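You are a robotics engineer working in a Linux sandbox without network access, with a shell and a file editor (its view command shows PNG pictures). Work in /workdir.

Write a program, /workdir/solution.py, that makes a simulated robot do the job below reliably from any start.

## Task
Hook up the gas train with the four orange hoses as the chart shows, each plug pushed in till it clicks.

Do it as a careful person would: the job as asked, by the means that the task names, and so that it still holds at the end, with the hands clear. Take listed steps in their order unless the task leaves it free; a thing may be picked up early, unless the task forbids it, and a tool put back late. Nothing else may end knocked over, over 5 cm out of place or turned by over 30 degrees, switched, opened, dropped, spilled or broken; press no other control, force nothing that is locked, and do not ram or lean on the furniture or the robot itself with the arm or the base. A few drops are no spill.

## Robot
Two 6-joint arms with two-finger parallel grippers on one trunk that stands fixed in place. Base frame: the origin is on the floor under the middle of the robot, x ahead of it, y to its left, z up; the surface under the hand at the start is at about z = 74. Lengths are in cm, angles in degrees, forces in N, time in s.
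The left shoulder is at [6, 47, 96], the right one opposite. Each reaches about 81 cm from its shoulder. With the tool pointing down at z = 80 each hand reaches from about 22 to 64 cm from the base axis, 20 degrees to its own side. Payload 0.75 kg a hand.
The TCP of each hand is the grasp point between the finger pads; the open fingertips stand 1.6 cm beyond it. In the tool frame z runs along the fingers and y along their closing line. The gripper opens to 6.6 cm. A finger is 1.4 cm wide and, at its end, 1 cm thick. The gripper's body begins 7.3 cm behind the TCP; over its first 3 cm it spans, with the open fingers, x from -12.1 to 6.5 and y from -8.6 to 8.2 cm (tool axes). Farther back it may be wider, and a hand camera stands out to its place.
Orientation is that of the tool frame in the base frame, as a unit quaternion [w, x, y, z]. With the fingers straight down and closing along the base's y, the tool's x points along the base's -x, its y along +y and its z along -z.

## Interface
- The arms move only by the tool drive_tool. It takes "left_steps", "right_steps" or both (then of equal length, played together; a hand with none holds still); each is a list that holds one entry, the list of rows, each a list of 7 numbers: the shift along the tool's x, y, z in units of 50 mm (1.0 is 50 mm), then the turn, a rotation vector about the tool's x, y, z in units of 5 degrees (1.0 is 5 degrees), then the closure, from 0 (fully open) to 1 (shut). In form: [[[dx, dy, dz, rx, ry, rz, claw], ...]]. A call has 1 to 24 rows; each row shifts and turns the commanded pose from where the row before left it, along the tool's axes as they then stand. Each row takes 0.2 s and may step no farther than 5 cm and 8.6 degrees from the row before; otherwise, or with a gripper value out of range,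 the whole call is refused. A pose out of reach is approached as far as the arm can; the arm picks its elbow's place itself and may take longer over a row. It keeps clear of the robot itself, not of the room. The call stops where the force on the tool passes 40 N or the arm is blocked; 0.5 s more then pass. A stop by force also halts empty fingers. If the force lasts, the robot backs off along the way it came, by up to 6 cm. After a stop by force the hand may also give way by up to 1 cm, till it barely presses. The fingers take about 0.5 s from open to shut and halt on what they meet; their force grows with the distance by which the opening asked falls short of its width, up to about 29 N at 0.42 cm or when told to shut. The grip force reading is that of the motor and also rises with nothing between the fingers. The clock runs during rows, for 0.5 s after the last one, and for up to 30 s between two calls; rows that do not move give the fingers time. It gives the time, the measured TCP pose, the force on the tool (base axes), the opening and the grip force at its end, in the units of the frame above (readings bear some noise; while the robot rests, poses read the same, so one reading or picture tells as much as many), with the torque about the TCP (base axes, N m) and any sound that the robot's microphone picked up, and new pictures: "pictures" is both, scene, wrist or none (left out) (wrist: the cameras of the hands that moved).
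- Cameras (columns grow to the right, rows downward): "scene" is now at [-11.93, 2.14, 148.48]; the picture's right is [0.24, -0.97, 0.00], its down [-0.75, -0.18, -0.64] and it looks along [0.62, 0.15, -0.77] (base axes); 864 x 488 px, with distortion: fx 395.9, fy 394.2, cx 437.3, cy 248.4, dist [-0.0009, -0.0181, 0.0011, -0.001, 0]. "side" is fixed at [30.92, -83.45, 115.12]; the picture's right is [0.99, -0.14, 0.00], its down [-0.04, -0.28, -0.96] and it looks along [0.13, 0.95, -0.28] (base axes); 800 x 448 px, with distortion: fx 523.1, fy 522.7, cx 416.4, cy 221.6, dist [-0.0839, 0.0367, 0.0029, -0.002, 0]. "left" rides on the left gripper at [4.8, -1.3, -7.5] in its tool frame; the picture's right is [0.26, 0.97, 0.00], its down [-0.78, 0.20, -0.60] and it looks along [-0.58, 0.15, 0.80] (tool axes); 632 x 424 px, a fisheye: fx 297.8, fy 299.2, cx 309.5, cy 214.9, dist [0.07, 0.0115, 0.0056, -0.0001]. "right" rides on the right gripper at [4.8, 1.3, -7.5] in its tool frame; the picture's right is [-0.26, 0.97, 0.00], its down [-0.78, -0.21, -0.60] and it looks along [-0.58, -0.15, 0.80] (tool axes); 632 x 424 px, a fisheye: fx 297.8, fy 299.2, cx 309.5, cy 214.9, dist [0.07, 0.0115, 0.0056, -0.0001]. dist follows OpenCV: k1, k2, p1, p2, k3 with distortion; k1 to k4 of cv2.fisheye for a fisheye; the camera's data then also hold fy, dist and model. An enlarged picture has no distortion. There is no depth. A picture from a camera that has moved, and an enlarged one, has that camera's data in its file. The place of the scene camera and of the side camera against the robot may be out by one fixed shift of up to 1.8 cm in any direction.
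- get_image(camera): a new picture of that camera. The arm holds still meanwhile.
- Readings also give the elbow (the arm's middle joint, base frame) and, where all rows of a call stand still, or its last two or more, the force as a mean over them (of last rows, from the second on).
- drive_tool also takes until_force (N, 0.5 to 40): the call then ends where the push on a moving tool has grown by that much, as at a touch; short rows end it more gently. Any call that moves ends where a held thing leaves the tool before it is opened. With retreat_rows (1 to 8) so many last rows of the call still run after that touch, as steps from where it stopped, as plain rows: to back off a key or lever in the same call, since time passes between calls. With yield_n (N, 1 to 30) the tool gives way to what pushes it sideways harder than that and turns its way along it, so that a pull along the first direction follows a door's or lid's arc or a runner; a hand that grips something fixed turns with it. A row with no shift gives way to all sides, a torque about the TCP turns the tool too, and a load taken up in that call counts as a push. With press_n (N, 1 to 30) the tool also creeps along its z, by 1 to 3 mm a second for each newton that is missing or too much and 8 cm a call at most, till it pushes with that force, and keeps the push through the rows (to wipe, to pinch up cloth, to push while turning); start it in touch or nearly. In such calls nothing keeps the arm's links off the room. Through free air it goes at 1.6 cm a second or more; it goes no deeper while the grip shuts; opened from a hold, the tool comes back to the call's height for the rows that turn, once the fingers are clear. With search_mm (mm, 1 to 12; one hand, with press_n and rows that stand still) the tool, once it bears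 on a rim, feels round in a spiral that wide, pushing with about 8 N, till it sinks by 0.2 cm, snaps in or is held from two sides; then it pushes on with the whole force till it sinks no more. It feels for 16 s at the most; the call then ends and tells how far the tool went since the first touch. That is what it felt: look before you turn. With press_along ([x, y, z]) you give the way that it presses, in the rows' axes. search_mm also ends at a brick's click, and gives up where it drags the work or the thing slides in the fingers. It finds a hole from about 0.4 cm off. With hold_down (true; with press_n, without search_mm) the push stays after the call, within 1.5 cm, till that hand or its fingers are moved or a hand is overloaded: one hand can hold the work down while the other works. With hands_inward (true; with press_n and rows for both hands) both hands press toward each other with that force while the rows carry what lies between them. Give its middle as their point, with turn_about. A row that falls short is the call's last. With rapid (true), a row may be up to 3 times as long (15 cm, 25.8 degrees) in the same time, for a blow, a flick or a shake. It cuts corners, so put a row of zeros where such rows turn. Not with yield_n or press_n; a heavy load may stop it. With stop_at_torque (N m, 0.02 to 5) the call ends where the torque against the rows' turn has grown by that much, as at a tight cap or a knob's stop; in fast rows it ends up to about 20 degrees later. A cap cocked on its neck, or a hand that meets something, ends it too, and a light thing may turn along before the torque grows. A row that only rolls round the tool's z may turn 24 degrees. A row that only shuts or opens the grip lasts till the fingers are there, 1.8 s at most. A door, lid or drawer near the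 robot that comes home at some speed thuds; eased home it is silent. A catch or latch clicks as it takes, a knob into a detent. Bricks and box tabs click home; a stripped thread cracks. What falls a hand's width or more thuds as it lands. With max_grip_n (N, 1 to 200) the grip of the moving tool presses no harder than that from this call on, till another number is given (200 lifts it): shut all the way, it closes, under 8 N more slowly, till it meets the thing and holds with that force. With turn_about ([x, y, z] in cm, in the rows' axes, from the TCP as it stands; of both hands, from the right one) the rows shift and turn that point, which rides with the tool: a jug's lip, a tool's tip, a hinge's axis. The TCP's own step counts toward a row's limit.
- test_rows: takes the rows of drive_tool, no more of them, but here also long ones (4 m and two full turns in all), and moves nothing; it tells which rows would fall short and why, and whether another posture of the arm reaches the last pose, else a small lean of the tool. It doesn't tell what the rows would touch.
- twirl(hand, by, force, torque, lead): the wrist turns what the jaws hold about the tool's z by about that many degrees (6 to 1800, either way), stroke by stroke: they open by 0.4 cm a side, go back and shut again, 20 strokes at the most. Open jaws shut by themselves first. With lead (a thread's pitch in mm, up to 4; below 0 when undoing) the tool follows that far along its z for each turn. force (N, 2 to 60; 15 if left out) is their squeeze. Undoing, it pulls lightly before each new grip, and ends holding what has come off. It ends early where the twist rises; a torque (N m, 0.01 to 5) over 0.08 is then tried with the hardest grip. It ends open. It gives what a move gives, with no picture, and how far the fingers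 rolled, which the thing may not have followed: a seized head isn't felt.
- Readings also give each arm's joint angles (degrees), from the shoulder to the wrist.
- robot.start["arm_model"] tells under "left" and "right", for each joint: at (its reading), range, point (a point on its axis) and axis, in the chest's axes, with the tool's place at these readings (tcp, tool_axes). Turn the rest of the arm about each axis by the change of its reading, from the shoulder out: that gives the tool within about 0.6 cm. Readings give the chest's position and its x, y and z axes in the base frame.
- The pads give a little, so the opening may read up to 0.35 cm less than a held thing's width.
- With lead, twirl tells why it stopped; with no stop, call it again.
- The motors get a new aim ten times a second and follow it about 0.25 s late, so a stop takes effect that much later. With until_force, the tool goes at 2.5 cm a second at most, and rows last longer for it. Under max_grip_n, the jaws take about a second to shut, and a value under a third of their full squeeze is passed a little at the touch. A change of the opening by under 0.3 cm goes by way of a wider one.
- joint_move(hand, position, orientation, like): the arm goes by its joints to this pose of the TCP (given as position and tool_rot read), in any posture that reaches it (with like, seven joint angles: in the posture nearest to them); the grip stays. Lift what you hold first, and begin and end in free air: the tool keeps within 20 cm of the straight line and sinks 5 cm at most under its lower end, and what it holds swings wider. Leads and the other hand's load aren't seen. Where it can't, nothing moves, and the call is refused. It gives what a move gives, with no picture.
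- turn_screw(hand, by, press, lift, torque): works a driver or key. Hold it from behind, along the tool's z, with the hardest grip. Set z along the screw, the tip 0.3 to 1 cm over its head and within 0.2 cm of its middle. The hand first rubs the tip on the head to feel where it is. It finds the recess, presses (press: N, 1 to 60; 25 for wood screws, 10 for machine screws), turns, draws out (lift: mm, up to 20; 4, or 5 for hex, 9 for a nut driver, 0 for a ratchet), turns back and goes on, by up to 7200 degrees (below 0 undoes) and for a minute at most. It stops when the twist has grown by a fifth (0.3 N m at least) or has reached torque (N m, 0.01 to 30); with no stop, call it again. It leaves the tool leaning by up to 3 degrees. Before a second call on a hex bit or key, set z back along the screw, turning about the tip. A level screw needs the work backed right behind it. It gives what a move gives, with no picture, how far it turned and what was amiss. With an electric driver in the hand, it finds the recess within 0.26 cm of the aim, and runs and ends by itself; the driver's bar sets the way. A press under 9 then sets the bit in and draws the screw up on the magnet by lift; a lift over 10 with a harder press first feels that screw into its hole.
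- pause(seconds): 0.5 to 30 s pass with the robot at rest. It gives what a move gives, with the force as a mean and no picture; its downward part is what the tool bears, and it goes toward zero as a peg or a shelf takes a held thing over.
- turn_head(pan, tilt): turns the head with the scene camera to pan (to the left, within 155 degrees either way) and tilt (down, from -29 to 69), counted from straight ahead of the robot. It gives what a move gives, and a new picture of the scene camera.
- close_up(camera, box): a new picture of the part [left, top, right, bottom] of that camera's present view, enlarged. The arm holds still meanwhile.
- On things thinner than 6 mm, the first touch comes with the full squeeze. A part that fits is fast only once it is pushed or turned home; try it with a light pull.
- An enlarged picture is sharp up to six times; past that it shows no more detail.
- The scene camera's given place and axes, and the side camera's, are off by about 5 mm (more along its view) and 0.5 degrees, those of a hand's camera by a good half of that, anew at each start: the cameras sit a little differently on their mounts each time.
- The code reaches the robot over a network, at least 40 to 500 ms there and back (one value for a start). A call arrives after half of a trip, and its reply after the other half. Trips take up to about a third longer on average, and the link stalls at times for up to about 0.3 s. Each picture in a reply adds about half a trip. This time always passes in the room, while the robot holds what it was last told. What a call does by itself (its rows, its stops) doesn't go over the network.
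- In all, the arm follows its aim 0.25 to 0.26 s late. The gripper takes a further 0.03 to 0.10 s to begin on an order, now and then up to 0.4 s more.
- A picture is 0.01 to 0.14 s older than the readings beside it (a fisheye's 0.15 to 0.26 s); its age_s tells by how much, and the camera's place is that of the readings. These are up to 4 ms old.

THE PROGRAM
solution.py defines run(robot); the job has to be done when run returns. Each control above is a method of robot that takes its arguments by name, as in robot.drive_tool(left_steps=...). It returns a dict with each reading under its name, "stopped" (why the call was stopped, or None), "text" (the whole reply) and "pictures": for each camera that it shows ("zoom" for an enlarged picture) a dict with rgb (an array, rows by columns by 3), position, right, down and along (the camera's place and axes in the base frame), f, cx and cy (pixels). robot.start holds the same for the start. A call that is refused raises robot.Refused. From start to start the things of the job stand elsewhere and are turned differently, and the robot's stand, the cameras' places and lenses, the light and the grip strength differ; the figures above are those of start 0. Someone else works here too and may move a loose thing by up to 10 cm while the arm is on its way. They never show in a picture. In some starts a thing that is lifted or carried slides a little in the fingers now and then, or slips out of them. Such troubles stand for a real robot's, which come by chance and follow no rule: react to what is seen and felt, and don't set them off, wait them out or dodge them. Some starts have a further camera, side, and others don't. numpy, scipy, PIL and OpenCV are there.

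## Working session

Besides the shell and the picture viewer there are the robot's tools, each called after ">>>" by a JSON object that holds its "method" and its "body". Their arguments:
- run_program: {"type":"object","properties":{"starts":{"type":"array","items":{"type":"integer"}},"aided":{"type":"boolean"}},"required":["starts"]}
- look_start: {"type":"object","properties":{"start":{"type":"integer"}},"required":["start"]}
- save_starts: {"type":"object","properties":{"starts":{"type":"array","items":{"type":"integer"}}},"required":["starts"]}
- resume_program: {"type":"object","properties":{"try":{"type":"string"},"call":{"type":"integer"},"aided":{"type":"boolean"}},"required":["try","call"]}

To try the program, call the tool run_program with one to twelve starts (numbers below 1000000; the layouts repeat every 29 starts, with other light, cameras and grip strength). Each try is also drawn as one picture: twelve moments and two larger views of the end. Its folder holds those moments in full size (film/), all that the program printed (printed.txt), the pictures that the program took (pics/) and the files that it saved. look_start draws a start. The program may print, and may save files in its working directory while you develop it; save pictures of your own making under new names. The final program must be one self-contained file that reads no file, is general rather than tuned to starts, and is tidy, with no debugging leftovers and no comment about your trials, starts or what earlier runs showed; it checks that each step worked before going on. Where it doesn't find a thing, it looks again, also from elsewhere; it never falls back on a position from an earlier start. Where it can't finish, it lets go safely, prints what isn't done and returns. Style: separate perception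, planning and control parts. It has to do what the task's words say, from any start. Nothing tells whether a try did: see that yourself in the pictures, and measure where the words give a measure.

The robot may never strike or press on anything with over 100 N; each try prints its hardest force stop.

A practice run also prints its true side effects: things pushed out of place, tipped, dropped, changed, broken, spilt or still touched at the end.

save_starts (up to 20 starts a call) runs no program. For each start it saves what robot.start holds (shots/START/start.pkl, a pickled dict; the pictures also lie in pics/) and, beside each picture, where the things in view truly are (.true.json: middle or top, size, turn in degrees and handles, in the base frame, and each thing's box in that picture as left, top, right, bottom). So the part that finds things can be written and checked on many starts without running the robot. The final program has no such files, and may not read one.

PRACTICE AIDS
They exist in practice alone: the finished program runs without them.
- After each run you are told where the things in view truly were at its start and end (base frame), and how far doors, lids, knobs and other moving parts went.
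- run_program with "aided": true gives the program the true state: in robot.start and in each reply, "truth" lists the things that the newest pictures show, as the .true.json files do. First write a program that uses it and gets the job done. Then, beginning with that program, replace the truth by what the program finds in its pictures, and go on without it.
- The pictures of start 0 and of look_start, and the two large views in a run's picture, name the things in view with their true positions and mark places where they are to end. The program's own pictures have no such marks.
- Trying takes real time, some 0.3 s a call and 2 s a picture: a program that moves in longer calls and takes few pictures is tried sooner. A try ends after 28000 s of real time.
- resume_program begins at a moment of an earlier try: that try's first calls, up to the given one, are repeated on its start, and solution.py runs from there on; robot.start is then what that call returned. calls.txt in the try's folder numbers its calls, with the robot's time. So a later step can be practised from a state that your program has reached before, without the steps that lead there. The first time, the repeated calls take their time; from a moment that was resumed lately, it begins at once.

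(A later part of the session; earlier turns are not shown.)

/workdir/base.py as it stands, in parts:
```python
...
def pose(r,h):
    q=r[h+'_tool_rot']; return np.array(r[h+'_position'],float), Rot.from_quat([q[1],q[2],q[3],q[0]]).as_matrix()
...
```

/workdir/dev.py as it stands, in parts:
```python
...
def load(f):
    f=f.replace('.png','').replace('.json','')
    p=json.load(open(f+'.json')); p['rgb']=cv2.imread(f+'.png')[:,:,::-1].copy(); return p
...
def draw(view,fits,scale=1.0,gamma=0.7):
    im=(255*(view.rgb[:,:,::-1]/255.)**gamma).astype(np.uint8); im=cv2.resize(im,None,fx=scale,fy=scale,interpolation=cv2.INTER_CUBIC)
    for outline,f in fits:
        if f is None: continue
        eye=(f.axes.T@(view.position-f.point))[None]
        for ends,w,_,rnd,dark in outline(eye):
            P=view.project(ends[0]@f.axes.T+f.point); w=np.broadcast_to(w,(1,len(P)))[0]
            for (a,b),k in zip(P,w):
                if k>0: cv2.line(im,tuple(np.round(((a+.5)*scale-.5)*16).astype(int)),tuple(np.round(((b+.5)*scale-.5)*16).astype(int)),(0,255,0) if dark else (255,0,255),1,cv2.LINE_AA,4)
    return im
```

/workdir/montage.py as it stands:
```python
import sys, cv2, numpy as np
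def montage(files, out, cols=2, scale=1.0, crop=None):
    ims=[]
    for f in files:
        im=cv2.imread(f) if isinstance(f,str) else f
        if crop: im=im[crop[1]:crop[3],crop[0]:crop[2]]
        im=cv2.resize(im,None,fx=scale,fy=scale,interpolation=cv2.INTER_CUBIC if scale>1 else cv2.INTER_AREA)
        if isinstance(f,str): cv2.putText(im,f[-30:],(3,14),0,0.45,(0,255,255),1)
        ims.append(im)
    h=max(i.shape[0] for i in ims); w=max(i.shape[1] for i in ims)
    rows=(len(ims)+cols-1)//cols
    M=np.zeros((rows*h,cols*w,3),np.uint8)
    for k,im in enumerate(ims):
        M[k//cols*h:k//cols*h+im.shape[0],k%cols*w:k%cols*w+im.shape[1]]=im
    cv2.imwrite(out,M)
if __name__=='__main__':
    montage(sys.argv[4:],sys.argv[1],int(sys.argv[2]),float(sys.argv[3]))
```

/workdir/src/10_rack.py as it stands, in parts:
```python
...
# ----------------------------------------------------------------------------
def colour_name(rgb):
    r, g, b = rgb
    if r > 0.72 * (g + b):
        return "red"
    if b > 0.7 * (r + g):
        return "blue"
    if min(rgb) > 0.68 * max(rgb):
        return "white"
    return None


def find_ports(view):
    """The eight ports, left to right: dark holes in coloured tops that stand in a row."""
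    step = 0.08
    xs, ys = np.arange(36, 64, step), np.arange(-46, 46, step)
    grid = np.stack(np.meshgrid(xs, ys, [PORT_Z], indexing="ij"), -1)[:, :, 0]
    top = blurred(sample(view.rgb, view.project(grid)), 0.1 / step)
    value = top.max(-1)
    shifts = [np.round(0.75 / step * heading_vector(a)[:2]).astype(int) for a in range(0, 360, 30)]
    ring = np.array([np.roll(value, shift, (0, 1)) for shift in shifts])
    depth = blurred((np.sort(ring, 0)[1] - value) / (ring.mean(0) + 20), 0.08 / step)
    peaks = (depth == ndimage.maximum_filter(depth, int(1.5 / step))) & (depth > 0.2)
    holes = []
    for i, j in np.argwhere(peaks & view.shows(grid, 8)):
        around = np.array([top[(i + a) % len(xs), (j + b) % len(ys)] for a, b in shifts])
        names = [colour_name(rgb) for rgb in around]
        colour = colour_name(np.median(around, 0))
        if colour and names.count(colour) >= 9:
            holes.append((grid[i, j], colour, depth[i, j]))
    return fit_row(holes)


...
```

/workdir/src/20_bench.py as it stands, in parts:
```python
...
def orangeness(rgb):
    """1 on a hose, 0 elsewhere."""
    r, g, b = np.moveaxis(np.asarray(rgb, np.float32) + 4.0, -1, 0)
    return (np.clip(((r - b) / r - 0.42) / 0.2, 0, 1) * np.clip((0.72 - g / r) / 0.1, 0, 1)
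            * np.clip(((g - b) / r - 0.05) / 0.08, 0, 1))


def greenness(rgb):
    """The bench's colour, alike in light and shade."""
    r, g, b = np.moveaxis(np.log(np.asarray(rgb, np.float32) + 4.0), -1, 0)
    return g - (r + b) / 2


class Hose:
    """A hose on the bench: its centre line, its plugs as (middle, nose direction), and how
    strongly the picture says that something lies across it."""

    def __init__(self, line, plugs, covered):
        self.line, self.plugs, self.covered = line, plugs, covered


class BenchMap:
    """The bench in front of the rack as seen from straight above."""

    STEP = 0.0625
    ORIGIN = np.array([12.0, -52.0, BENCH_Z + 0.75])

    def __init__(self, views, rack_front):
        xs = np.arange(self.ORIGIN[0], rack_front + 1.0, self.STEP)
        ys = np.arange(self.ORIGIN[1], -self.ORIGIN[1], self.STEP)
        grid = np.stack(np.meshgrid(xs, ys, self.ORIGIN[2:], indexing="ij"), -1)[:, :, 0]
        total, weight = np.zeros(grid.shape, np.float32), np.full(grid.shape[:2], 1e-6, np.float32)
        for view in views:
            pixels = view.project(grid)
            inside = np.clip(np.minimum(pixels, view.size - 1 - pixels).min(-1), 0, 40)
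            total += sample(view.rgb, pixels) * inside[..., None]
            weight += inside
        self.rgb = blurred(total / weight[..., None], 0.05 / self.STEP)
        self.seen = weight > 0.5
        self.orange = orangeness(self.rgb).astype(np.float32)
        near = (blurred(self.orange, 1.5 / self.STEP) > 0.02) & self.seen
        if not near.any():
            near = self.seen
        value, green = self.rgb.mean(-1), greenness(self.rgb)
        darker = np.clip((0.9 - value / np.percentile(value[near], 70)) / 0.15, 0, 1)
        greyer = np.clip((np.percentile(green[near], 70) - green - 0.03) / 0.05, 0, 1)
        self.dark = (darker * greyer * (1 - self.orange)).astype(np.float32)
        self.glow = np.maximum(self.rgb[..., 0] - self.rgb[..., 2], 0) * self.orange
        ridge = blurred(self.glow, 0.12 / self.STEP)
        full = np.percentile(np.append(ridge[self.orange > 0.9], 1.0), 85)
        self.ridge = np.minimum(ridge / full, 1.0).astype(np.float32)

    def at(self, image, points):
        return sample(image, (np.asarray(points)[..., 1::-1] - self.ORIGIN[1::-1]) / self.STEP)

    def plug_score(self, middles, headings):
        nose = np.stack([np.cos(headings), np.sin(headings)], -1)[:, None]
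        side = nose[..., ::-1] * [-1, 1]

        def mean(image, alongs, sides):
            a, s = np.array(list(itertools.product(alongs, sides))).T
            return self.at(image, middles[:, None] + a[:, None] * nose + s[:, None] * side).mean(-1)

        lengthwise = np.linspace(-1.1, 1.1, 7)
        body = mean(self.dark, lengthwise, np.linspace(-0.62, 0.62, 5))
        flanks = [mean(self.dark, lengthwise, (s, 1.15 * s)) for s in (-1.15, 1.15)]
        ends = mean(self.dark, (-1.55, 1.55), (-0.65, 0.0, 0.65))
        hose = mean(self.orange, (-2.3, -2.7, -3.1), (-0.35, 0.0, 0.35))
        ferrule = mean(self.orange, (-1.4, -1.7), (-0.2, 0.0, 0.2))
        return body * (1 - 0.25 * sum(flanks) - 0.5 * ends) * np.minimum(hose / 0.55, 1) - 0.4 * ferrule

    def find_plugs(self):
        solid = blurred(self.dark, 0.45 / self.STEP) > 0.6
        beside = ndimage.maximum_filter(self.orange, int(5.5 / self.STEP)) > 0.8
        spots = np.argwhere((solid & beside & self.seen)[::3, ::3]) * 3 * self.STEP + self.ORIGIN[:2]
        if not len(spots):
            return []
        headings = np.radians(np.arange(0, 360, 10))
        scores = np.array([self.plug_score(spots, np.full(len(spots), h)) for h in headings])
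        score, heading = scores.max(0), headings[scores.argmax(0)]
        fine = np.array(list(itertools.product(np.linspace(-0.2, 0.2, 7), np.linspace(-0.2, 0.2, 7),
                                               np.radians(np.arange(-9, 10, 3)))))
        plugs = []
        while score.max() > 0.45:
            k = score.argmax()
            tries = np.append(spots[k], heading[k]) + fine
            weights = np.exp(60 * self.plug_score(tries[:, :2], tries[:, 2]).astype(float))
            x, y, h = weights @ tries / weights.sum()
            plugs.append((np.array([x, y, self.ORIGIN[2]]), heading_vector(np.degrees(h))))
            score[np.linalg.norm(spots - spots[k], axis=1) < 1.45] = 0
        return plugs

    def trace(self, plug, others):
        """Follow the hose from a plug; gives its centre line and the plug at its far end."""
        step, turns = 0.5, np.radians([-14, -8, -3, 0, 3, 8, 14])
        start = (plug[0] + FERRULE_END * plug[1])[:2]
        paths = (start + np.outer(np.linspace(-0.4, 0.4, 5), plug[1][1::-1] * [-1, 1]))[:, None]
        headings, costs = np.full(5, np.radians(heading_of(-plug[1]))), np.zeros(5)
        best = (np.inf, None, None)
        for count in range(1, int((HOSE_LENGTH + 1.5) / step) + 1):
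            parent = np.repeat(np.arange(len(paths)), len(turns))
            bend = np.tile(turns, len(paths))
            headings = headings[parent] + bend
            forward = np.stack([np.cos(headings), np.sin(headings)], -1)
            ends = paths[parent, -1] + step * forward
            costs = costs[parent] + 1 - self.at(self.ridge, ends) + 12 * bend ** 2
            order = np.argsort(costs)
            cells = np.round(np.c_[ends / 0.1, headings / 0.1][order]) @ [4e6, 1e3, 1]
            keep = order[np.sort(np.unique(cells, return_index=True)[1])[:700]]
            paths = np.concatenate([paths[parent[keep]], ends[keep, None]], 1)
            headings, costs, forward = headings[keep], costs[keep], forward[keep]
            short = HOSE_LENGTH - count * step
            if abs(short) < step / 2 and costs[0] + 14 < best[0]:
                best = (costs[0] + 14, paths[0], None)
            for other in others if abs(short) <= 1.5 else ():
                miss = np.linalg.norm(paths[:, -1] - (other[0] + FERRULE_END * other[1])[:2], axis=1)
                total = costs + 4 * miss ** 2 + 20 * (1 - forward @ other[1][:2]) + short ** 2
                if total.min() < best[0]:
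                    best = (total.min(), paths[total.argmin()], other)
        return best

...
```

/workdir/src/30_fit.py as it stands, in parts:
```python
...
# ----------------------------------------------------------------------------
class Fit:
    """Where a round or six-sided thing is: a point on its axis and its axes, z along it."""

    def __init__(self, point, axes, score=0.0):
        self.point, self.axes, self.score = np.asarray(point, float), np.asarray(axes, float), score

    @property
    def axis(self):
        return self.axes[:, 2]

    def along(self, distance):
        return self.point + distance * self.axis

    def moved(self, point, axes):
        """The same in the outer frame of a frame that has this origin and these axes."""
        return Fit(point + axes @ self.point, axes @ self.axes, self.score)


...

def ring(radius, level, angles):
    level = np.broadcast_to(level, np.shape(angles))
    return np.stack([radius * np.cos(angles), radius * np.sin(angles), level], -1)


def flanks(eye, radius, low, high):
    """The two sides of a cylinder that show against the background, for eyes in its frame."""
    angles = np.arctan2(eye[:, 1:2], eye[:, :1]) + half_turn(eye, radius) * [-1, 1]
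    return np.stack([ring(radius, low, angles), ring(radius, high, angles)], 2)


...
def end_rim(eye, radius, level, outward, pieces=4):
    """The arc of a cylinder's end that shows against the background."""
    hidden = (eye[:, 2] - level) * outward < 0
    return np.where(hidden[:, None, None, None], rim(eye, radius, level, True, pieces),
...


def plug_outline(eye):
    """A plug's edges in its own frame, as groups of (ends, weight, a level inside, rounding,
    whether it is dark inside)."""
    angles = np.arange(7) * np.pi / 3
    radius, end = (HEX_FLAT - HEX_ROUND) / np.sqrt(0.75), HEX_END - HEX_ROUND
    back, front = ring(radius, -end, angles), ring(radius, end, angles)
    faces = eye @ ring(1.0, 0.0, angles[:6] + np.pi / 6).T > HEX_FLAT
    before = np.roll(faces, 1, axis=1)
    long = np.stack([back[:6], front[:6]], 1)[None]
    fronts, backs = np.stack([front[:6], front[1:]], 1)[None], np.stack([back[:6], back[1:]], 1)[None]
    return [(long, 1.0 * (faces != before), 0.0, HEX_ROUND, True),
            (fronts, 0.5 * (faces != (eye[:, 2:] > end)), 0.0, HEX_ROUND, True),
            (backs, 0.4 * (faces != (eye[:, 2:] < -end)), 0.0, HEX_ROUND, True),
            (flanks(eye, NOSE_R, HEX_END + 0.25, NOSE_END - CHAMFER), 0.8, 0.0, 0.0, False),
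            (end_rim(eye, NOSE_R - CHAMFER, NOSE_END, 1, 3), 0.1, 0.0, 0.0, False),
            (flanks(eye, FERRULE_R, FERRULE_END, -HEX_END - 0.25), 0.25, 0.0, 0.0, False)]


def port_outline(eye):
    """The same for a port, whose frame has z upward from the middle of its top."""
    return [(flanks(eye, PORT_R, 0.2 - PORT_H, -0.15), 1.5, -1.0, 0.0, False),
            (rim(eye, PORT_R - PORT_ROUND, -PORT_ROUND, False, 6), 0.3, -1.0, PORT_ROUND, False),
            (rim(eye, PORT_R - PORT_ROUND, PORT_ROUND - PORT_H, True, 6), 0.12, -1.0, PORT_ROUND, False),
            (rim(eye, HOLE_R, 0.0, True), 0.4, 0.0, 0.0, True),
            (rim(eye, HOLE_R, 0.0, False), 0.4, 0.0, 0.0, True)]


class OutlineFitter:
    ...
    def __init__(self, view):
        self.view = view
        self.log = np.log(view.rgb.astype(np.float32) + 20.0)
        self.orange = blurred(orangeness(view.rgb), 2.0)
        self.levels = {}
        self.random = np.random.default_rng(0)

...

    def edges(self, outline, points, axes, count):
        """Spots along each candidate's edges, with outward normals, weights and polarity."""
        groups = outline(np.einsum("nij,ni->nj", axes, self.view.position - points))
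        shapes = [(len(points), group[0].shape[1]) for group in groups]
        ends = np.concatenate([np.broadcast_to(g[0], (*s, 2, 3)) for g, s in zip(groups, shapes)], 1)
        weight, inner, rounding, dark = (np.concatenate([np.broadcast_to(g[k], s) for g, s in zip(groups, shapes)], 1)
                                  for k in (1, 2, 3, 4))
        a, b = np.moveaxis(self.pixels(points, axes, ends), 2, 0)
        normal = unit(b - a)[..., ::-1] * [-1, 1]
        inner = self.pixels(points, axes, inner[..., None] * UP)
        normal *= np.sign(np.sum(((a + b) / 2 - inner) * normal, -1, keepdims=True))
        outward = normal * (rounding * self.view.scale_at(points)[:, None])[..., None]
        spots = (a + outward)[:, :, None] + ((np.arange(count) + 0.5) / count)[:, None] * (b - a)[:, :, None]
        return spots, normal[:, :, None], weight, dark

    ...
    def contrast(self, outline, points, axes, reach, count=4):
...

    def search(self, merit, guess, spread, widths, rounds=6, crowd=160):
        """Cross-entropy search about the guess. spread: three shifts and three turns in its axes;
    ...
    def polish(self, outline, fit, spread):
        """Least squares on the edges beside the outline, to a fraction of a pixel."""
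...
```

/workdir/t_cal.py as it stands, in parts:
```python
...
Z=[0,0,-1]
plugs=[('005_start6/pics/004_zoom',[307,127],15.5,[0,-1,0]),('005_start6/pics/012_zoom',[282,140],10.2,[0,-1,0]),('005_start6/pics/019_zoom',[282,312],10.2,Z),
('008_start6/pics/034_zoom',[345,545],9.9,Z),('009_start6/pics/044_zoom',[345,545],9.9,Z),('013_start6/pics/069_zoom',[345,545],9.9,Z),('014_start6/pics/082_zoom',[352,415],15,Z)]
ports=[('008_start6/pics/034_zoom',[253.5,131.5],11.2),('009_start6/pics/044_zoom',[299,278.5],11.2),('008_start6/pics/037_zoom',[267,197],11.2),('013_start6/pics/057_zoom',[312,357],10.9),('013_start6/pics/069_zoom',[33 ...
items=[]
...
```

View /workdir/v/a.png

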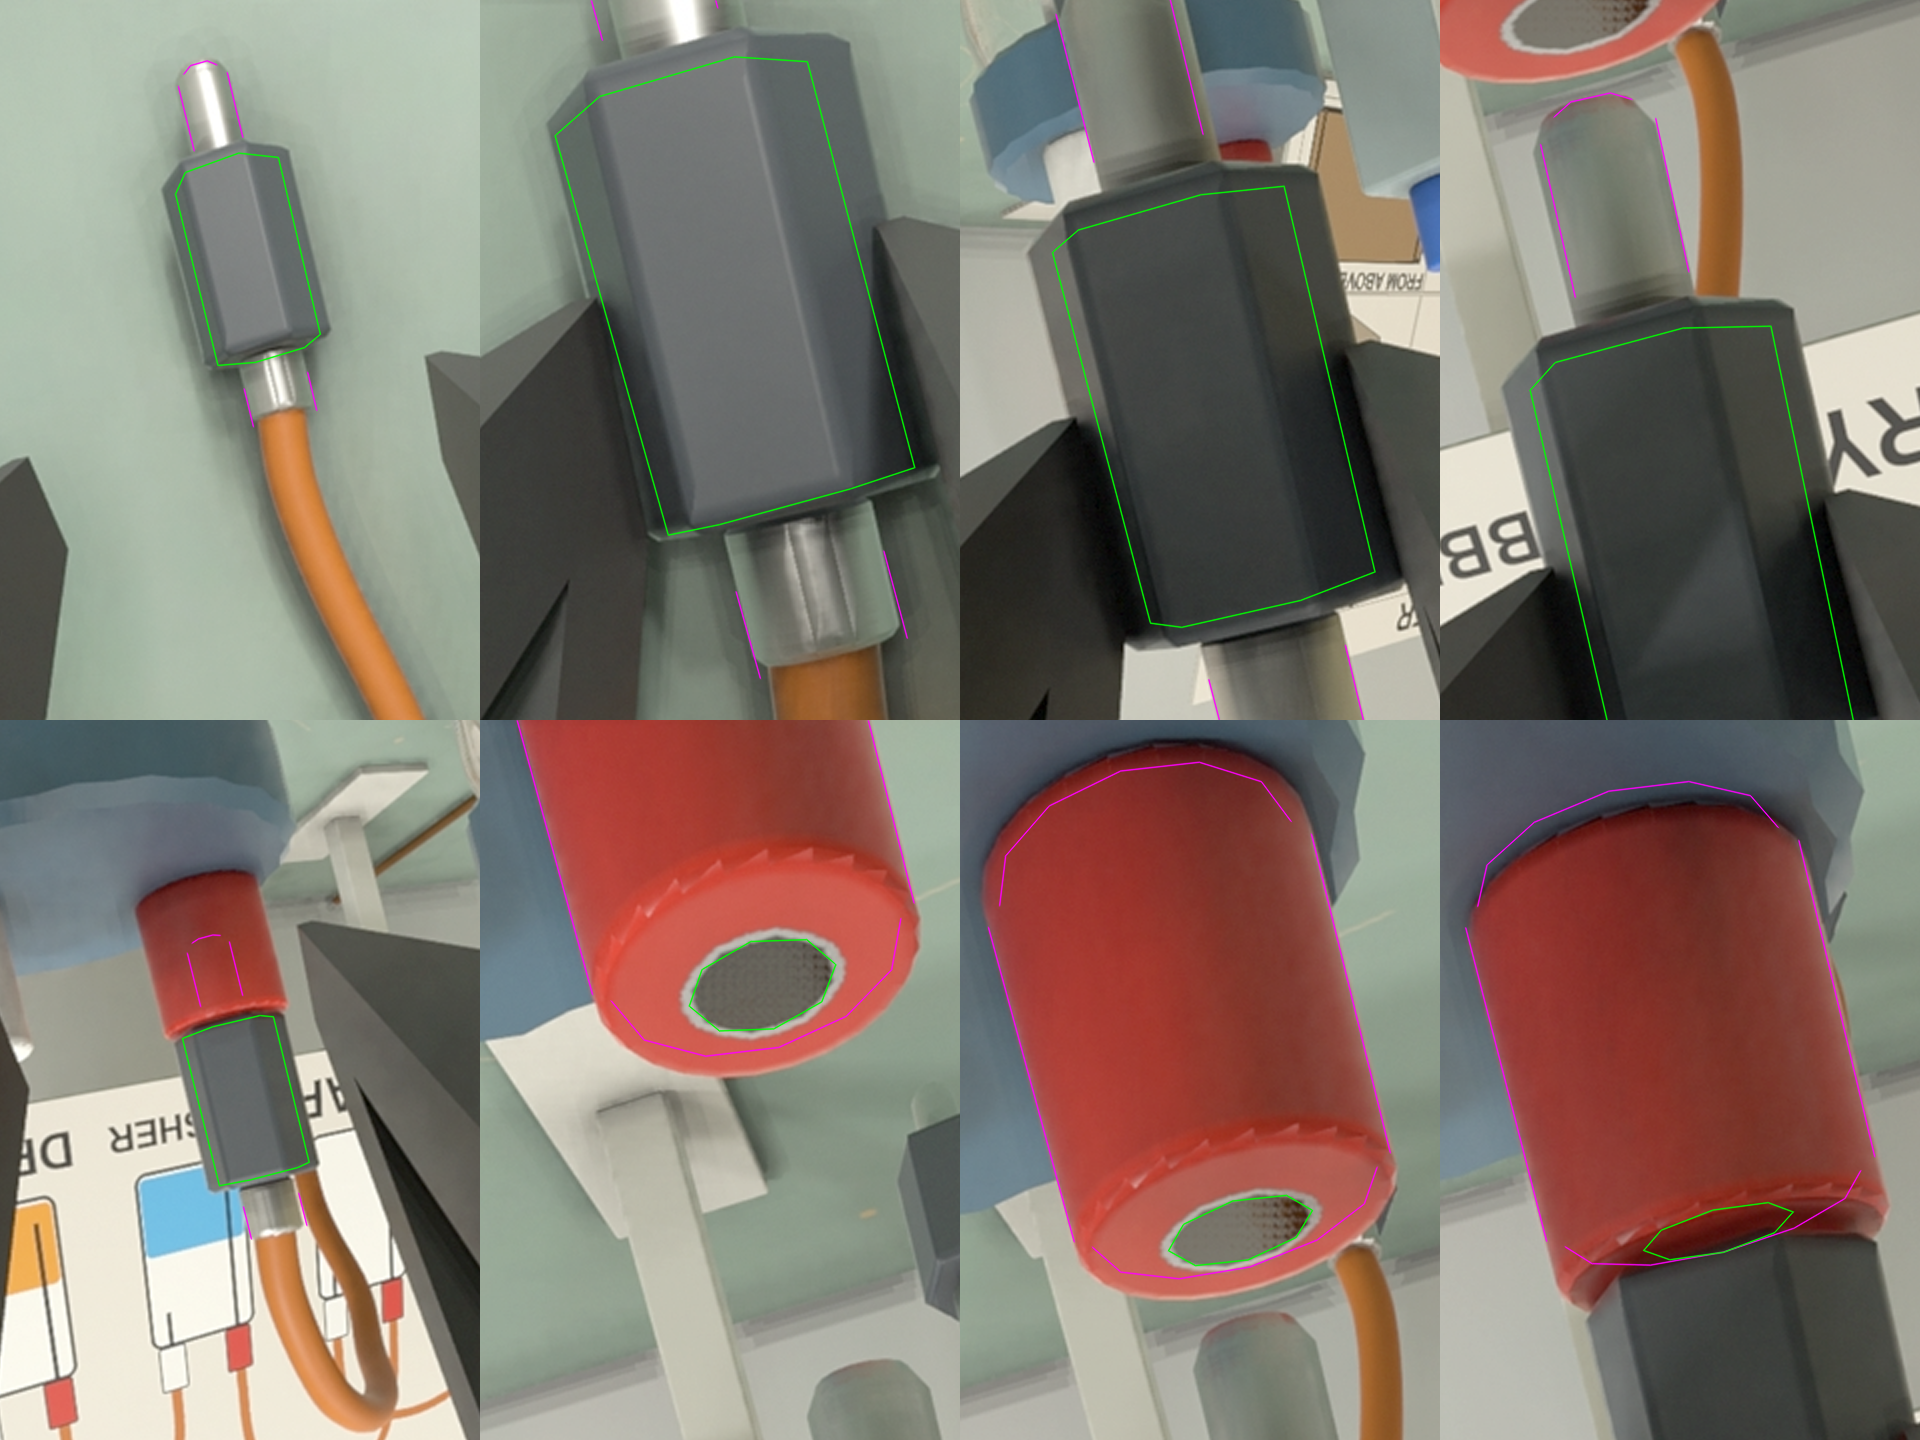

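```bash
cd /workdir; mkdir -p old; cp -r src old/src1; cat > src/00_head.py <<'E'
"""Hook up the gas train: four hoses, eight plugs, as the chart shows.

For each link one hand pinches a hose near its end and lifts it. The other hand takes the
plug that then hangs down, lines it up with its port by its own camera and pushes it home.
The second plug, which now dangles before the rack, is taken and pushed home the same way.
"""
import copy
import itertools

import cv2
import numpy as np
from scipy import ndimage
from scipy.spatial.transform import Rotation

# ----------------------------------------------------------------------------
# The equipment (cm, degrees)
# ----------------------------------------------------------------------------
BENCH_Z = 74.0
STAND_FRONT, STAND_Z = 19.5, 83.3

PORT_Z = BENCH_Z + 15.6
PORT_R, PORT_H, PORT_ROUND, HOLE_R = 0.9, 2.0, 0.105, 0.392
# The ports from left to right, and the four links between them on the chart.
PORTS = (("gas in", "blue"), ("trap", "red"), ("trap", "white"), ("washer", "red"),
         ("washer", "white"), ("dryer", "red"), ("dryer", "white"), ("bubbler", "red"))
PORT_OFFSETS = np.array([0.0, 9.0, 13.0, 21.0, 25.0, 33.0, 37.0, 46.0])
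LINKS = ((0, 2), (1, 3), (4, 5), (6, 7))
# Upright parts of the rack: offset along the row, distance before it, radius, top.
VESSELS = ((0.0, 0.0, 2.0, 87.6), (0.0, 3.0, 1.4, 81.5), (11.0, 0.0, 3.3, 87.6),
           (23.0, 0.0, 3.3, 87.6), (35.0, 0.0, 3.3, 87.6), (46.0, 0.0, 2.1, 87.6))
BASE_HALF_DEPTH, BASE_OVERHANG, BASE_Z = 4.7, 4.0, 77.0

# A plug along its axis, from the middle of its hexagon toward its nose.
HEX_R, HEX_END, HEX_END_R = 0.85, 1.25, 0.74
NOSE_R, NOSE_END, NOSE_END_R = 0.317, 2.45, 0.2
FERRULE_R, FERRULE_END = 0.42, -2.0
HOSE_R, HOSE_LENGTH = 0.37, 27.0
# The root of the hose's bending stiffness over a plug's weight.
HOSE_BEND = 8.5

UP = np.array([0.0, 0.0, 1.0])
HANDS = ("left", "right")
SIDE = {"left": 1.0, "right": -1.0}
OTHER = {"left": "right", "right": "left"}


# ----------------------------------------------------------------------------
# Geometry
# ----------------------------------------------------------------------------
def unit(v):
    v = np.asarray(v, float)
    return v / (np.linalg.norm(v, axis=-1, keepdims=True) + 1e-12)


def turn(axis, degrees):
    return Rotation.from_rotvec(unit(axis) * np.radians(degrees)).as_matrix()


def heading_vector(degrees):
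    return np.array([np.cos(np.radians(degrees)), np.sin(np.radians(degrees)), 0.0])


def heading_of(v):
    return np.degrees(np.arctan2(v[1], v[0]))


def wrap(degrees):
    return (degrees + 180.0) % 360.0 - 180.0


def angle_between(a, b):
    return np.degrees(np.arccos(np.clip(unit(a) @ unit(b), -1.0, 1.0)))


def across(v, axis):
    """The part of v at right angles to the unit vector axis."""
    return v - (v @ axis) * axis


def turn_onto(a, b):
    """The least rotation that takes direction a to direction b."""
    return turn(np.cross(a, b), angle_between(a, b))


def rotation_vector(R):
    return np.degrees(Rotation.from_matrix(R).as_rotvec())


def frame_along(axis, hint):
    """Axes with z along axis and x toward hint."""
    z = unit(axis)
    x = unit(across(np.asarray(hint, float), z))
    return np.stack([x, np.cross(z, x), z], -1)


def distances(points, others):
    """From each of the points to the nearest of the others."""
    if not len(others):
        return np.full(len(points), np.inf)
    return np.linalg.norm(np.asarray(points)[:, None] - others, axis=-1).min(1)


class Pose:
    """A frame: its origin and its axes as columns. A plug's z points along its nose."""

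    def __init__(self, point, axes, score=0.0):
        self.point, self.axes, self.score = np.asarray(point, float), np.asarray(axes, float), score

    @property
    def axis(self):
        return self.axes[:, 2]

    def along(self, distance):
        return self.point + distance * self.axis

    def world(self, local):
        return self.point + np.asarray(local, float) @ self.axes.T

    def local(self, world):
        return (np.asarray(world, float) - self.point) @ self.axes

    def __matmul__(self, inner):
        return Pose(self.world(inner.point), self.axes @ inner.axes, inner.score)

    def inverse(self):
        return Pose(-self.point @ self.axes, self.axes.T)

    def shifted(self, shift):
        return Pose(self.point + shift, self.axes, self.score)

    def backed(self, distance):
        return self.shifted(-distance * self.axis)

    def angle_to(self, other):
        return np.linalg.norm(rotation_vector(self.axes.T @ other.axes))

    def toward(self, other, share):
        spin = rotation_vector(self.axes.T @ other.axes)
        return Pose(self.point + share * (other.point - self.point),
                    self.axes @ turn(spin, share * np.linalg.norm(spin)))


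class View:
    """A picture with its camera."""

    def __init__(self, picture):
        self.rgb = picture["rgb"]
        axes = np.array([picture["right"], picture["down"], picture["along"]], float).T
        self.pose = Pose(picture["position"], Rotation.from_matrix(axes).as_matrix())
        self.focal = np.array([picture["f"], picture.get("fy", picture["f"])], float)
        self.centre = np.array([picture["cx"], picture["cy"]], float)
        self.size = np.array(self.rgb.shape[1::-1], float)
        self.fisheye = picture["dist"] if picture.get("model") == "fisheye" else None

    def placed(self, pose):
        view = copy.copy(self)
        view.pose = pose
        return view

    def project(self, points):
        local = self.pose.local(points)
        if self.fisheye is None:
            return local[..., :2] / np.maximum(local[..., 2:], 1e-3) * self.focal + self.centre
        angle = np.arctan2(np.linalg.norm(local[..., :2], axis=-1, keepdims=True), local[..., 2:])
        radius = angle * np.polyval([*self.fisheye[::-1], 1.0], angle ** 2)
        return unit(local[..., :2]) * radius * self.focal + self.centre

    def at_depth(self, pixels, depth):
        """The places that pixels of an enlarged picture show, at this depth."""
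        xy = (np.asarray(pixels, float) - self.centre) / self.focal
        return self.pose.world(np.concatenate([xy, np.ones_like(xy[..., :1])], -1) * depth)

    def scale_at(self, points):
        """Pixels per cm."""
        return self.focal[0] / self.pose.local(points)[..., 2]

    def shows(self, points, margin=0.0):
        pixels = self.project(points)
        return np.all((pixels >= margin) & (pixels <= self.size - 1 - margin), axis=-1)

    def box(self, points, reach=0.0):
        """The part of the picture that holds the points and so many cm round them."""
        pixels = self.project(points)
        margin = reach * self.focal[0] / distances([self.pose.point], points)[0]
        low, high = pixels.min(0) - margin, pixels.max(0) + margin
        size = np.minimum(np.maximum(high - low, 0.6 * np.max(high - low)), self.size)
        low = np.clip((low + high - size) / 2, 0, self.size - size)
        return [int(v) for v in (*low, *(low + size))]


def sample(image, pixels):
    """Bilinear samples of an image at (..., 2) pixels."""
    flat = np.asarray(pixels, np.float32).reshape(-1, 2)
    count = len(flat)
    grid = np.resize(flat, (-(-count // 1024), 1024, 2))
    values = cv2.remap(image, grid, None, cv2.INTER_LINEAR, borderMode=cv2.BORDER_REPLICATE)
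    values = values.reshape(-1, *image.shape[2:])[:count]
    return values.reshape(*np.shape(pixels)[:-1], *image.shape[2:])


def blurred(image, sigma):
    return cv2.GaussianBlur(np.asarray(image, np.float32), (0, 0), sigma)


E
python3 - <<'E'
s=open('/workdir/src/20_bench.py').read()
a=s.index('class Hose:'); b=s.index('    def plug_score')
s=s[:a]+'''class Hose:
    """A hose on the bench: its centre line from its first plug on, the plugs that show, and
    how strongly the picture says that something lies across it."""

    def __init__(self, line, plugs, covered):
        self.line, self.plugs, self.covered = line, plugs, covered

    def shifted(self, shift):
        return Hose(self.line + shift, [plug.shifted(shift) for plug in self.plugs], self.covered)

    def from_each_end(self):
        both = [self, Hose(self.line[::-1], self.plugs[::-1], self.covered)]
        return both[:len(self.plugs)]


class BenchMap:
    """A part of the bench as seen from straight above."""

    STEP = 0.0625

    def __init__(self, view, low, high, level=BENCH_Z + 0.75, hidden=None):
        self.origin = np.array([*low[:2], level])
        xs, ys = (np.arange(a, b, self.STEP) for a, b in zip(low[:2], high[:2]))
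        pixels = view.project(np.stack(np.meshgrid(xs, ys, [level], indexing="ij"), -1)[:, :, 0])
        self.seen = np.all((pixels > 0) & (pixels < view.size - 1), -1)
        if hidden is not None:
            self.seen &= sample(hidden, pixels) == 0
        self.rgb = blurred(sample(view.rgb, pixels), 0.05 / self.STEP)
        self.orange = (orangeness(self.rgb) * self.seen).astype(np.float32)
        near = (blurred(self.orange, 1.5 / self.STEP) > 0.02) & self.seen
        if not near.any():
            near = ~near
        value, green = self.rgb.mean(-1), greenness(self.rgb)
        darker = np.clip((0.9 - value / (np.percentile(value[near], 70) + 1)) / 0.15, 0, 1)
        greyer = np.clip((np.percentile(green[near], 70) - green - 0.03) / 0.05, 0, 1)
        self.dark = (darker * greyer * (1 - self.orange) * self.seen).astype(np.float32)
        self.glow = np.maximum(self.rgb[..., 0] - self.rgb[..., 2], 0) * self.orange
        ridge = blurred(self.glow, 0.12 / self.STEP)
        full = np.percentile(np.append(ridge[self.orange > 0.9], 1.0), 85)
        self.ridge = np.minimum(ridge / full, 1.0).astype(np.float32)

    def at(self, image, points):
        return sample(image, (np.asarray(points)[..., 1::-1] - self.origin[1::-1]) / self.STEP)

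    def spots(self, mask, every):
        return np.argwhere(mask[::every, ::every]) * every * self.STEP + self.origin[:2]

'''+s[b:]
s=s.replace("spots = np.argwhere((solid & beside & self.seen)[::3, ::3]) * 3 * self.STEP + self.ORIGIN[:2]","spots = self.spots(solid & beside, 3)")
s=s.replace("plugs.append((np.array([x, y, self.ORIGIN[2]]), heading_vector(np.degrees(h))))","plugs.append(Pose([x, y, self.origin[2]], frame_along(heading_vector(np.degrees(h)), UP)))")
s=s.replace("start = (plug[0] + FERRULE_END * plug[1])[:2]","start = plug.along(FERRULE_END)[:2]")
s=s.replace("plug[1][1::-1] * [-1, 1]","plug.axes[:2, 1]").replace("heading_of(-plug[1])","heading_of(-plug.axis)")
s=s.replace("(other[0] + FERRULE_END * other[1])[:2]","other.along(FERRULE_END)[:2]").replace("other[1][:2]","other.axis[:2]")
s=s.rstrip()+'''

    def shift_from(self, hoses, reach):
        """How far hoses that another camera saw must be moved to lie as this map shows them."""
        orange = self.spots(self.orange > 0.8, 4)
        lines = np.concatenate([hose.line for hose in hoses])[:, :2]
        known = [plug for hose in hoses for plug in hose.plugs]
        best, plugs = (0.5, None), self.find_plugs()
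        for here, there in itertools.product(plugs, known):
            shift = (here.point - there.point) * [1, 1, 0]
            if np.linalg.norm(shift) < reach and here.axis @ there.axis > 0.92:
                near = orange[np.linalg.norm(orange - here.point[:2], axis=1) < 12]
                misses = distances(near - shift[:2], lines)
                agreement = np.mean(np.clip(1.5 - misses, 0, 1)) - 0.01 * np.linalg.norm(shift)
                best = max(best, (agreement, shift), key=lambda option: option[0])
        return best[1], plugs

    def snap_to_hose(self, line, reach):
        """The sideways shift that lays a short piece of centre line on the hose, if one is there."""
        side = np.cross(UP, unit(line[-1] - line[0]))
        shifts = np.arange(-reach, reach + 0.01, 0.05)
        widths = np.linspace(-HOSE_R, HOSE_R, 7)
        places = line + (shifts[:, None] + widths)[..., None, None] * side
        scores = self.at(self.orange, places).mean((1, 2))
        if scores.max() < 0.4:
            return None
        peak = shifts[np.argmax(scores - 0.1 * np.abs(shifts))]
        weights = scores ** 2 * (np.abs(shifts - peak) < 0.5)
        return side * (weights @ shifts) / weights.sum()


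'''
open('/workdir/src/20_bench.py','w').write(s)

s=open('/workdir/src/30_fit.py').read()
a=s.index('class Fit:'); b=s.index('def ring(')
s=s[:a]+s[b:]
a=s.index('def plug_outline'); b=s.index('def port_outline')
s=s[:a]+'''def plug_outline(eye):
    """A plug's edges in its own frame, as groups of (ends, weight, a level inside, rounding,
    whether it is dark inside)."""
    angles = np.arange(7) * np.pi / 3
    facing = eye @ ring(1.0, 0.0, angles[:6] + np.pi / 6).T > HEX_R * np.sqrt(0.75)
    long = np.stack([ring(HEX_R, level, angles[:6]) for level in (0.15 - HEX_END, HEX_END - 0.15)], 1)
    fronts, backs = (np.stack([ring(HEX_END_R, level, angles[:6]), ring(HEX_END_R, level, angles[1:])], 1)
                     for level in (HEX_END, -HEX_END))
    return [(long[None], 1.0 * (facing != np.roll(facing, 1, axis=1)), 0.0, 0.0, True),
            (fronts[None], 0.5 * (facing != (eye[:, 2:] > HEX_END)), 0.0, 0.0, True),
            (backs[None], 0.4 * (facing != (eye[:, 2:] < -HEX_END)), 0.0, 0.0, True),
            (flanks(eye, NOSE_R, HEX_END + 0.25, NOSE_END - 0.2), 0.8, 0.0, 0.0, False),
            (end_rim(eye, NOSE_END_R, NOSE_END, 1, 3), 0.1, 0.0, 0.0, False),
            (flanks(eye, FERRULE_R, FERRULE_END + 0.05, -HEX_END - 0.25), 0.25, 0.0, 0.0, False)]


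'''+s[b:]
s=s.replace('Fit(','Pose(').replace('self.view.position','self.view.pose.point')
s=s.replace("        self.orange = blurred(orangeness(view.rgb), 2.0)\n","        self.smooth = blurred(view.rgb, 2.0)\n")
s=s.replace('''    def edges(self''','''    def cover(self, mask, points, axes, local):
        """The mask's mean over these places of each candidate."""
        return sample(mask, self.pixels(points, axes, np.asarray(local, float)[None])).mean(1)

    def edges(self''')
s=s.rstrip()+'''


def on_axis(*levels):
    return np.outer(levels, UP)


def inside(radius, *levels):
    return np.concatenate([ring(radius, level, np.arange(6) * np.pi / 3) for level in levels])


def distinct_best(points, scores, count, apart):
    """The best few candidates that lie so far from one another."""
    scores, chosen = scores.copy(), []
    while len(chosen) < count and scores.max() > -np.inf:
        chosen.append(scores.argmax())
        scores[np.linalg.norm(points - points[chosen[-1]], axis=1) < apart] = -np.inf
    return chosen


class PlugFinder(OutlineFitter):
    """A plug is a grey hexagon at the end of an orange hose."""

    def __init__(self, view):
        super().__init__(view)
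        self.orange = orangeness(self.smooth).astype(np.float32)
        top, low = self.smooth.max(-1), self.smooth.min(-1)
        self.grey = (np.clip((0.4 - (top - low) / (top + 20)) / 0.15, 0, 1) * np.clip((175 - top) / 60, 0, 1)
                     * np.clip((0.14 - greenness(self.smooth)) / 0.08, 0, 1)).astype(np.float32)

    def colours(self, points, axes):
        hose = self.cover(self.orange, points, axes, inside(0.15, FERRULE_END - 0.35, FERRULE_END - 0.8))
        ferrule = self.cover(self.orange, points, axes, on_axis(-1.4, -1.65))
        body = self.cover(self.grey, points, axes, inside(0.55, -0.95, 0.0, 0.95))
        return (0.3 + 0.7 * hose) * (1 - 0.7 * ferrule) * body

    def merit(self, points, axes, reach):
        return self.contrast(plug_outline, points, axes, reach) + 0.25 * self.colours(points, axes)

    def refine(self, guess, doubt=1.0):
        """The plug near a guess that is good to about doubt times 2 mm and 5 degrees."""
        ray = guess.point - self.view.pose.point
        facing = frame_along(guess.axis, ray)
        roll = heading_of(facing.T @ guess.axes[:, 0])
        spread = np.array([0.35 * doubt, 0.15 * doubt, 0.15 * doubt, 4 * doubt, 5 * doubt, 12.0])
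        start = Pose(guess.point, facing @ turn(UP, (roll + 30) % 60 - 30))
        widths = [width for width in (0.2, 0.1, 0.05) if width <= 0.16 * doubt + 0.02]
        return self.polish(plug_outline, self.search(self.merit, start, spread, widths), spread)

    def find(self, guess, radius):
        """The plug within the radius of the guess, or None."""
        depth = self.view.pose.local(guess.point)[2]
        every = max(1, int(0.16 * self.view.scale_at(guess.point)))
        anchors = np.argwhere(self.orange[::every, ::every] > 0.7)[:, ::-1] * every
        ray = guess.point - self.view.pose.point
        found = []
        for farther, lean in itertools.product(np.linspace(-0.7, 0.7, 5) * min(radius, 0.4 * depth), range(-50, 51, 10)):
            frame = frame_along(turn(ray, lean) @ guess.axis, ray)
            points = self.view.at_depth(anchors, depth + farther) + (0.3 - FERRULE_END) * frame[:, 2]
            points = points[np.linalg.norm(points - guess.point, axis=1) < radius]
            if len(points):
                axes = np.repeat(frame[None], len(points), 0)
                best = np.argsort(-self.colours(points, axes))[:60]
                found.append((points[best], axes[best]))
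        if not found:
            return None
        points, axes = (np.concatenate(parts) for parts in zip(*found))
        reach = max(1.5, round(0.2 * self.view.scale_at(guess.point), 1))
        scores = self.merit(points, axes, reach) + 0.25 * self.colours(points, axes)
        fits = [self.refine(Pose(points[k], axes[k] @ turn(UP, roll)), 2.0)
                for k, roll in zip(distinct_best(points, scores, 3, 1.0), (0, 20, -20))]
        for fit in fits:
            fit.score *= self.colours(fit.point[None], fit.axes[None])[0] ** 0.5
        best = max(fits, key=lambda fit: fit.score)
        return best if best.score > 0.25 and np.linalg.norm(best.point - guess.point) < 1.3 * radius else None


class PortFinder(OutlineFitter):
    """A port is a coloured upright cylinder with a dark hole."""

    def __init__(self, view, colour):
        super().__init__(view)
        self.mask = colour_masks(self.smooth)[colour].astype(np.float32)

    def merit(self, points, axes, reach):
        body = self.cover(self.mask, points, axes, inside(0.65, -0.7, -1.5))
        return self.contrast(port_outline, points, axes, reach) + 0.3 * body

    def refine(self, guess, doubt=1.0):
        """The port near a guess that is good to about doubt times 2 mm."""
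        start = Pose(guess.point, frame_along(guess.axis, guess.point - self.view.pose.point))
        spread = np.array([0.25 * doubt, 0.12 * doubt, 0.12 * doubt, 1.5 * doubt, 1.5 * doubt, 0.0])
        widths = [width for width in (0.16, 0.08, 0.04) if width <= 0.1 * doubt]
        fit = self.polish(port_outline, self.search(self.merit, start, spread, widths), spread)
        fit.score *= self.cover(self.mask, fit.point[None], fit.axes[None], inside(0.65, -0.7, -1.5))[0]
        return fit

    def find(self, guess, radius):
        """The port within the radius of the guess, or None."""
        ray = guess.point - self.view.pose.point
        fine, coarse = np.arange(-radius, radius + 0.01, 0.2), np.linspace(-radius, radius, 7)
        points = guess.point + np.array(list(itertools.product(fine, fine, coarse))) @ frame_along(ray, UP).T
        axes = np.repeat(guess.axes[None], len(points), 0)
        scores = self.merit(points, axes, round(0.2 * self.view.scale_at(guess.point), 1))
        fits = [self.refine(Pose(points[k], guess.axes), 2.0) for k in distinct_best(points, scores, 3, 0.6)]
        best = max(fits, key=lambda fit: fit.score)
        return best if best.score > 0.25 else None


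'''
open('/workdir/src/30_fit.py','w').write(s)

s=open('/workdir/src/10_rack.py').read()
a=s.index('def colour_name'); b=s.index('def find_ports')
s=s[:a]+'''def colour_masks(rgb):
    r, g, b = np.moveaxis(np.asarray(rgb, np.float32), -1, 0)
    return {"red": r > 0.72 * (g + b), "blue": b > 0.7 * (r + g),
            "white": np.min(rgb, -1) > 0.68 * np.max(rgb, -1)}


def colour_name(rgb):
    return next((name for name, shows in colour_masks(rgb).items() if shows), None)


'''+s[b:]
open('/workdir/src/10_rack.py','w').write(s)
s=open('/workdir/dev.py').read()
s=s.replace('view.position','view.pose.point')
open('/workdir/dev.py','w').write(s)
E
cat > t_fit.py <<'E'
from dev import *
Z=[0,0,-1]
plugs=[('005_start6/pics/004_zoom',[36.25,-26.17,75.38],[0,-1,0]),('005_start6/pics/012_zoom',[36.14,-26.16,75.34],[0,-1,0]),('005_start6/pics/019_zoom',[38.86,-9.29,95.66],Z),
('008_start6/pics/034_zoom',[52.09,-12.66,94.55],Z),('009_start6/pics/044_zoom',[52.03,-12.73,92.89],Z),('014_start6/pics/082_zoom',[52.74,-12.52,91.08],Z)]
ports=['008_start6/pics/034_zoom','009_start6/pics/044_zoom','008_start6/pics/037_zoom','013_start6/pics/057_zoom','013_start6/pics/069_zoom','014_start6/pics/082_zoom']
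rng=np.random.default_rng(1); ims=[]
def crop(F,o,b):
    im=draw(F.view,[(o,b)],1.5); im=cv2.copyMakeBorder(im,300,300,300,300,0); c=(F.view.project(b.along(0.3 if o is plug_outline else -.8))*1.5+300).astype(int); ims.append(im[c[1]-330:c[1]+330,c[0]-160:c[0]+160])
for f,p,ax in plugs:
    F=PlugFinder(View(load('runs/'+f))); t=time.time()
    b=F.find(Pose(p+rng.normal(size=3)*1.0,frame_along(ax+rng.normal(size=3)*.15,[1,0,0])),4)
    print(f,b and (b.point,b.axis,round(b.score,2)),round(time.time()-t,1))
    if b: crop(F,plug_outline,b)
for f in ports:
    F=PortFinder(View(load('runs/'+f)),'red'); t=time.time()
    b=F.find(Pose([52.2,-12.7,89.9]+rng.normal(size=3)*.7,np.eye(3)),2)
    print(f,b and (b.point,b.axis,round(b.score,2)),round(time.time()-t,1))
    if b: crop(F,port_outline,b)
montage(ims,'v/a.png',6,1.0)
E
rm -f v/a.png; python3 t_fit.py
```

```text
005_start6/pics/004_zoom (array([ 36.32, -26.38,  74.78]), array([ 0.05, -0.99,  0.12]), np.float32(0.46)) 1.7
005_start6/pics/012_zoom (array([ 36.15, -26.14,  75.27]), array([ 0.08, -1.  , -0.02]), np.float32(0.3)) 1.7
005_start6/pics/019_zoom (array([38.94, -9.19, 95.67]), array([ 0.08,  0.07, -0.99]), np.float32(0.51)) 1.6
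008_start6/pics/034_zoom None 1.3
009_start6/pics/044_zoom None 2.7
014_start6/pics/082_zoom (array([ 52.51, -12.58,  91.18]), array([ 0.19,  0.16, -0.97]), np.float32(0.44)) 2.0
008_start6/pics/034_zoom (array([ 52.23, -12.77,  89.95]), array([0.03, 0.04, 1.  ]), np.float32(0.65)) 1.4
009_start6/pics/044_zoom (array([ 52.14, -12.73,  89.34]), array([0.  , 0.02, 1.  ]), np.float32(0.36)) 1.2
008_start6/pics/037_zoom (array([ 52.23, -12.75,  89.9 ]), array([0.03, 0.04, 1.  ]), np.float32(0.66)) 1.3
013_start6/pics/057_zoom (array([ 52.19, -12.66,  89.86]), array([0.04, 0.04, 1.  ]), np.float32(0.63)) 1.4
013_start6/pics/069_zoom (array([ 52.36, -12.67,  89.61]), array([0.08, 0.03, 1.  ]), np.float32(0.47)) 1.3
014_start6/pics/082_zoom (array([ 52.63, -12.63,  89.84]), array([-0.02,  0.04,  1.  ]), np.float32(0.66)) 1.2
```

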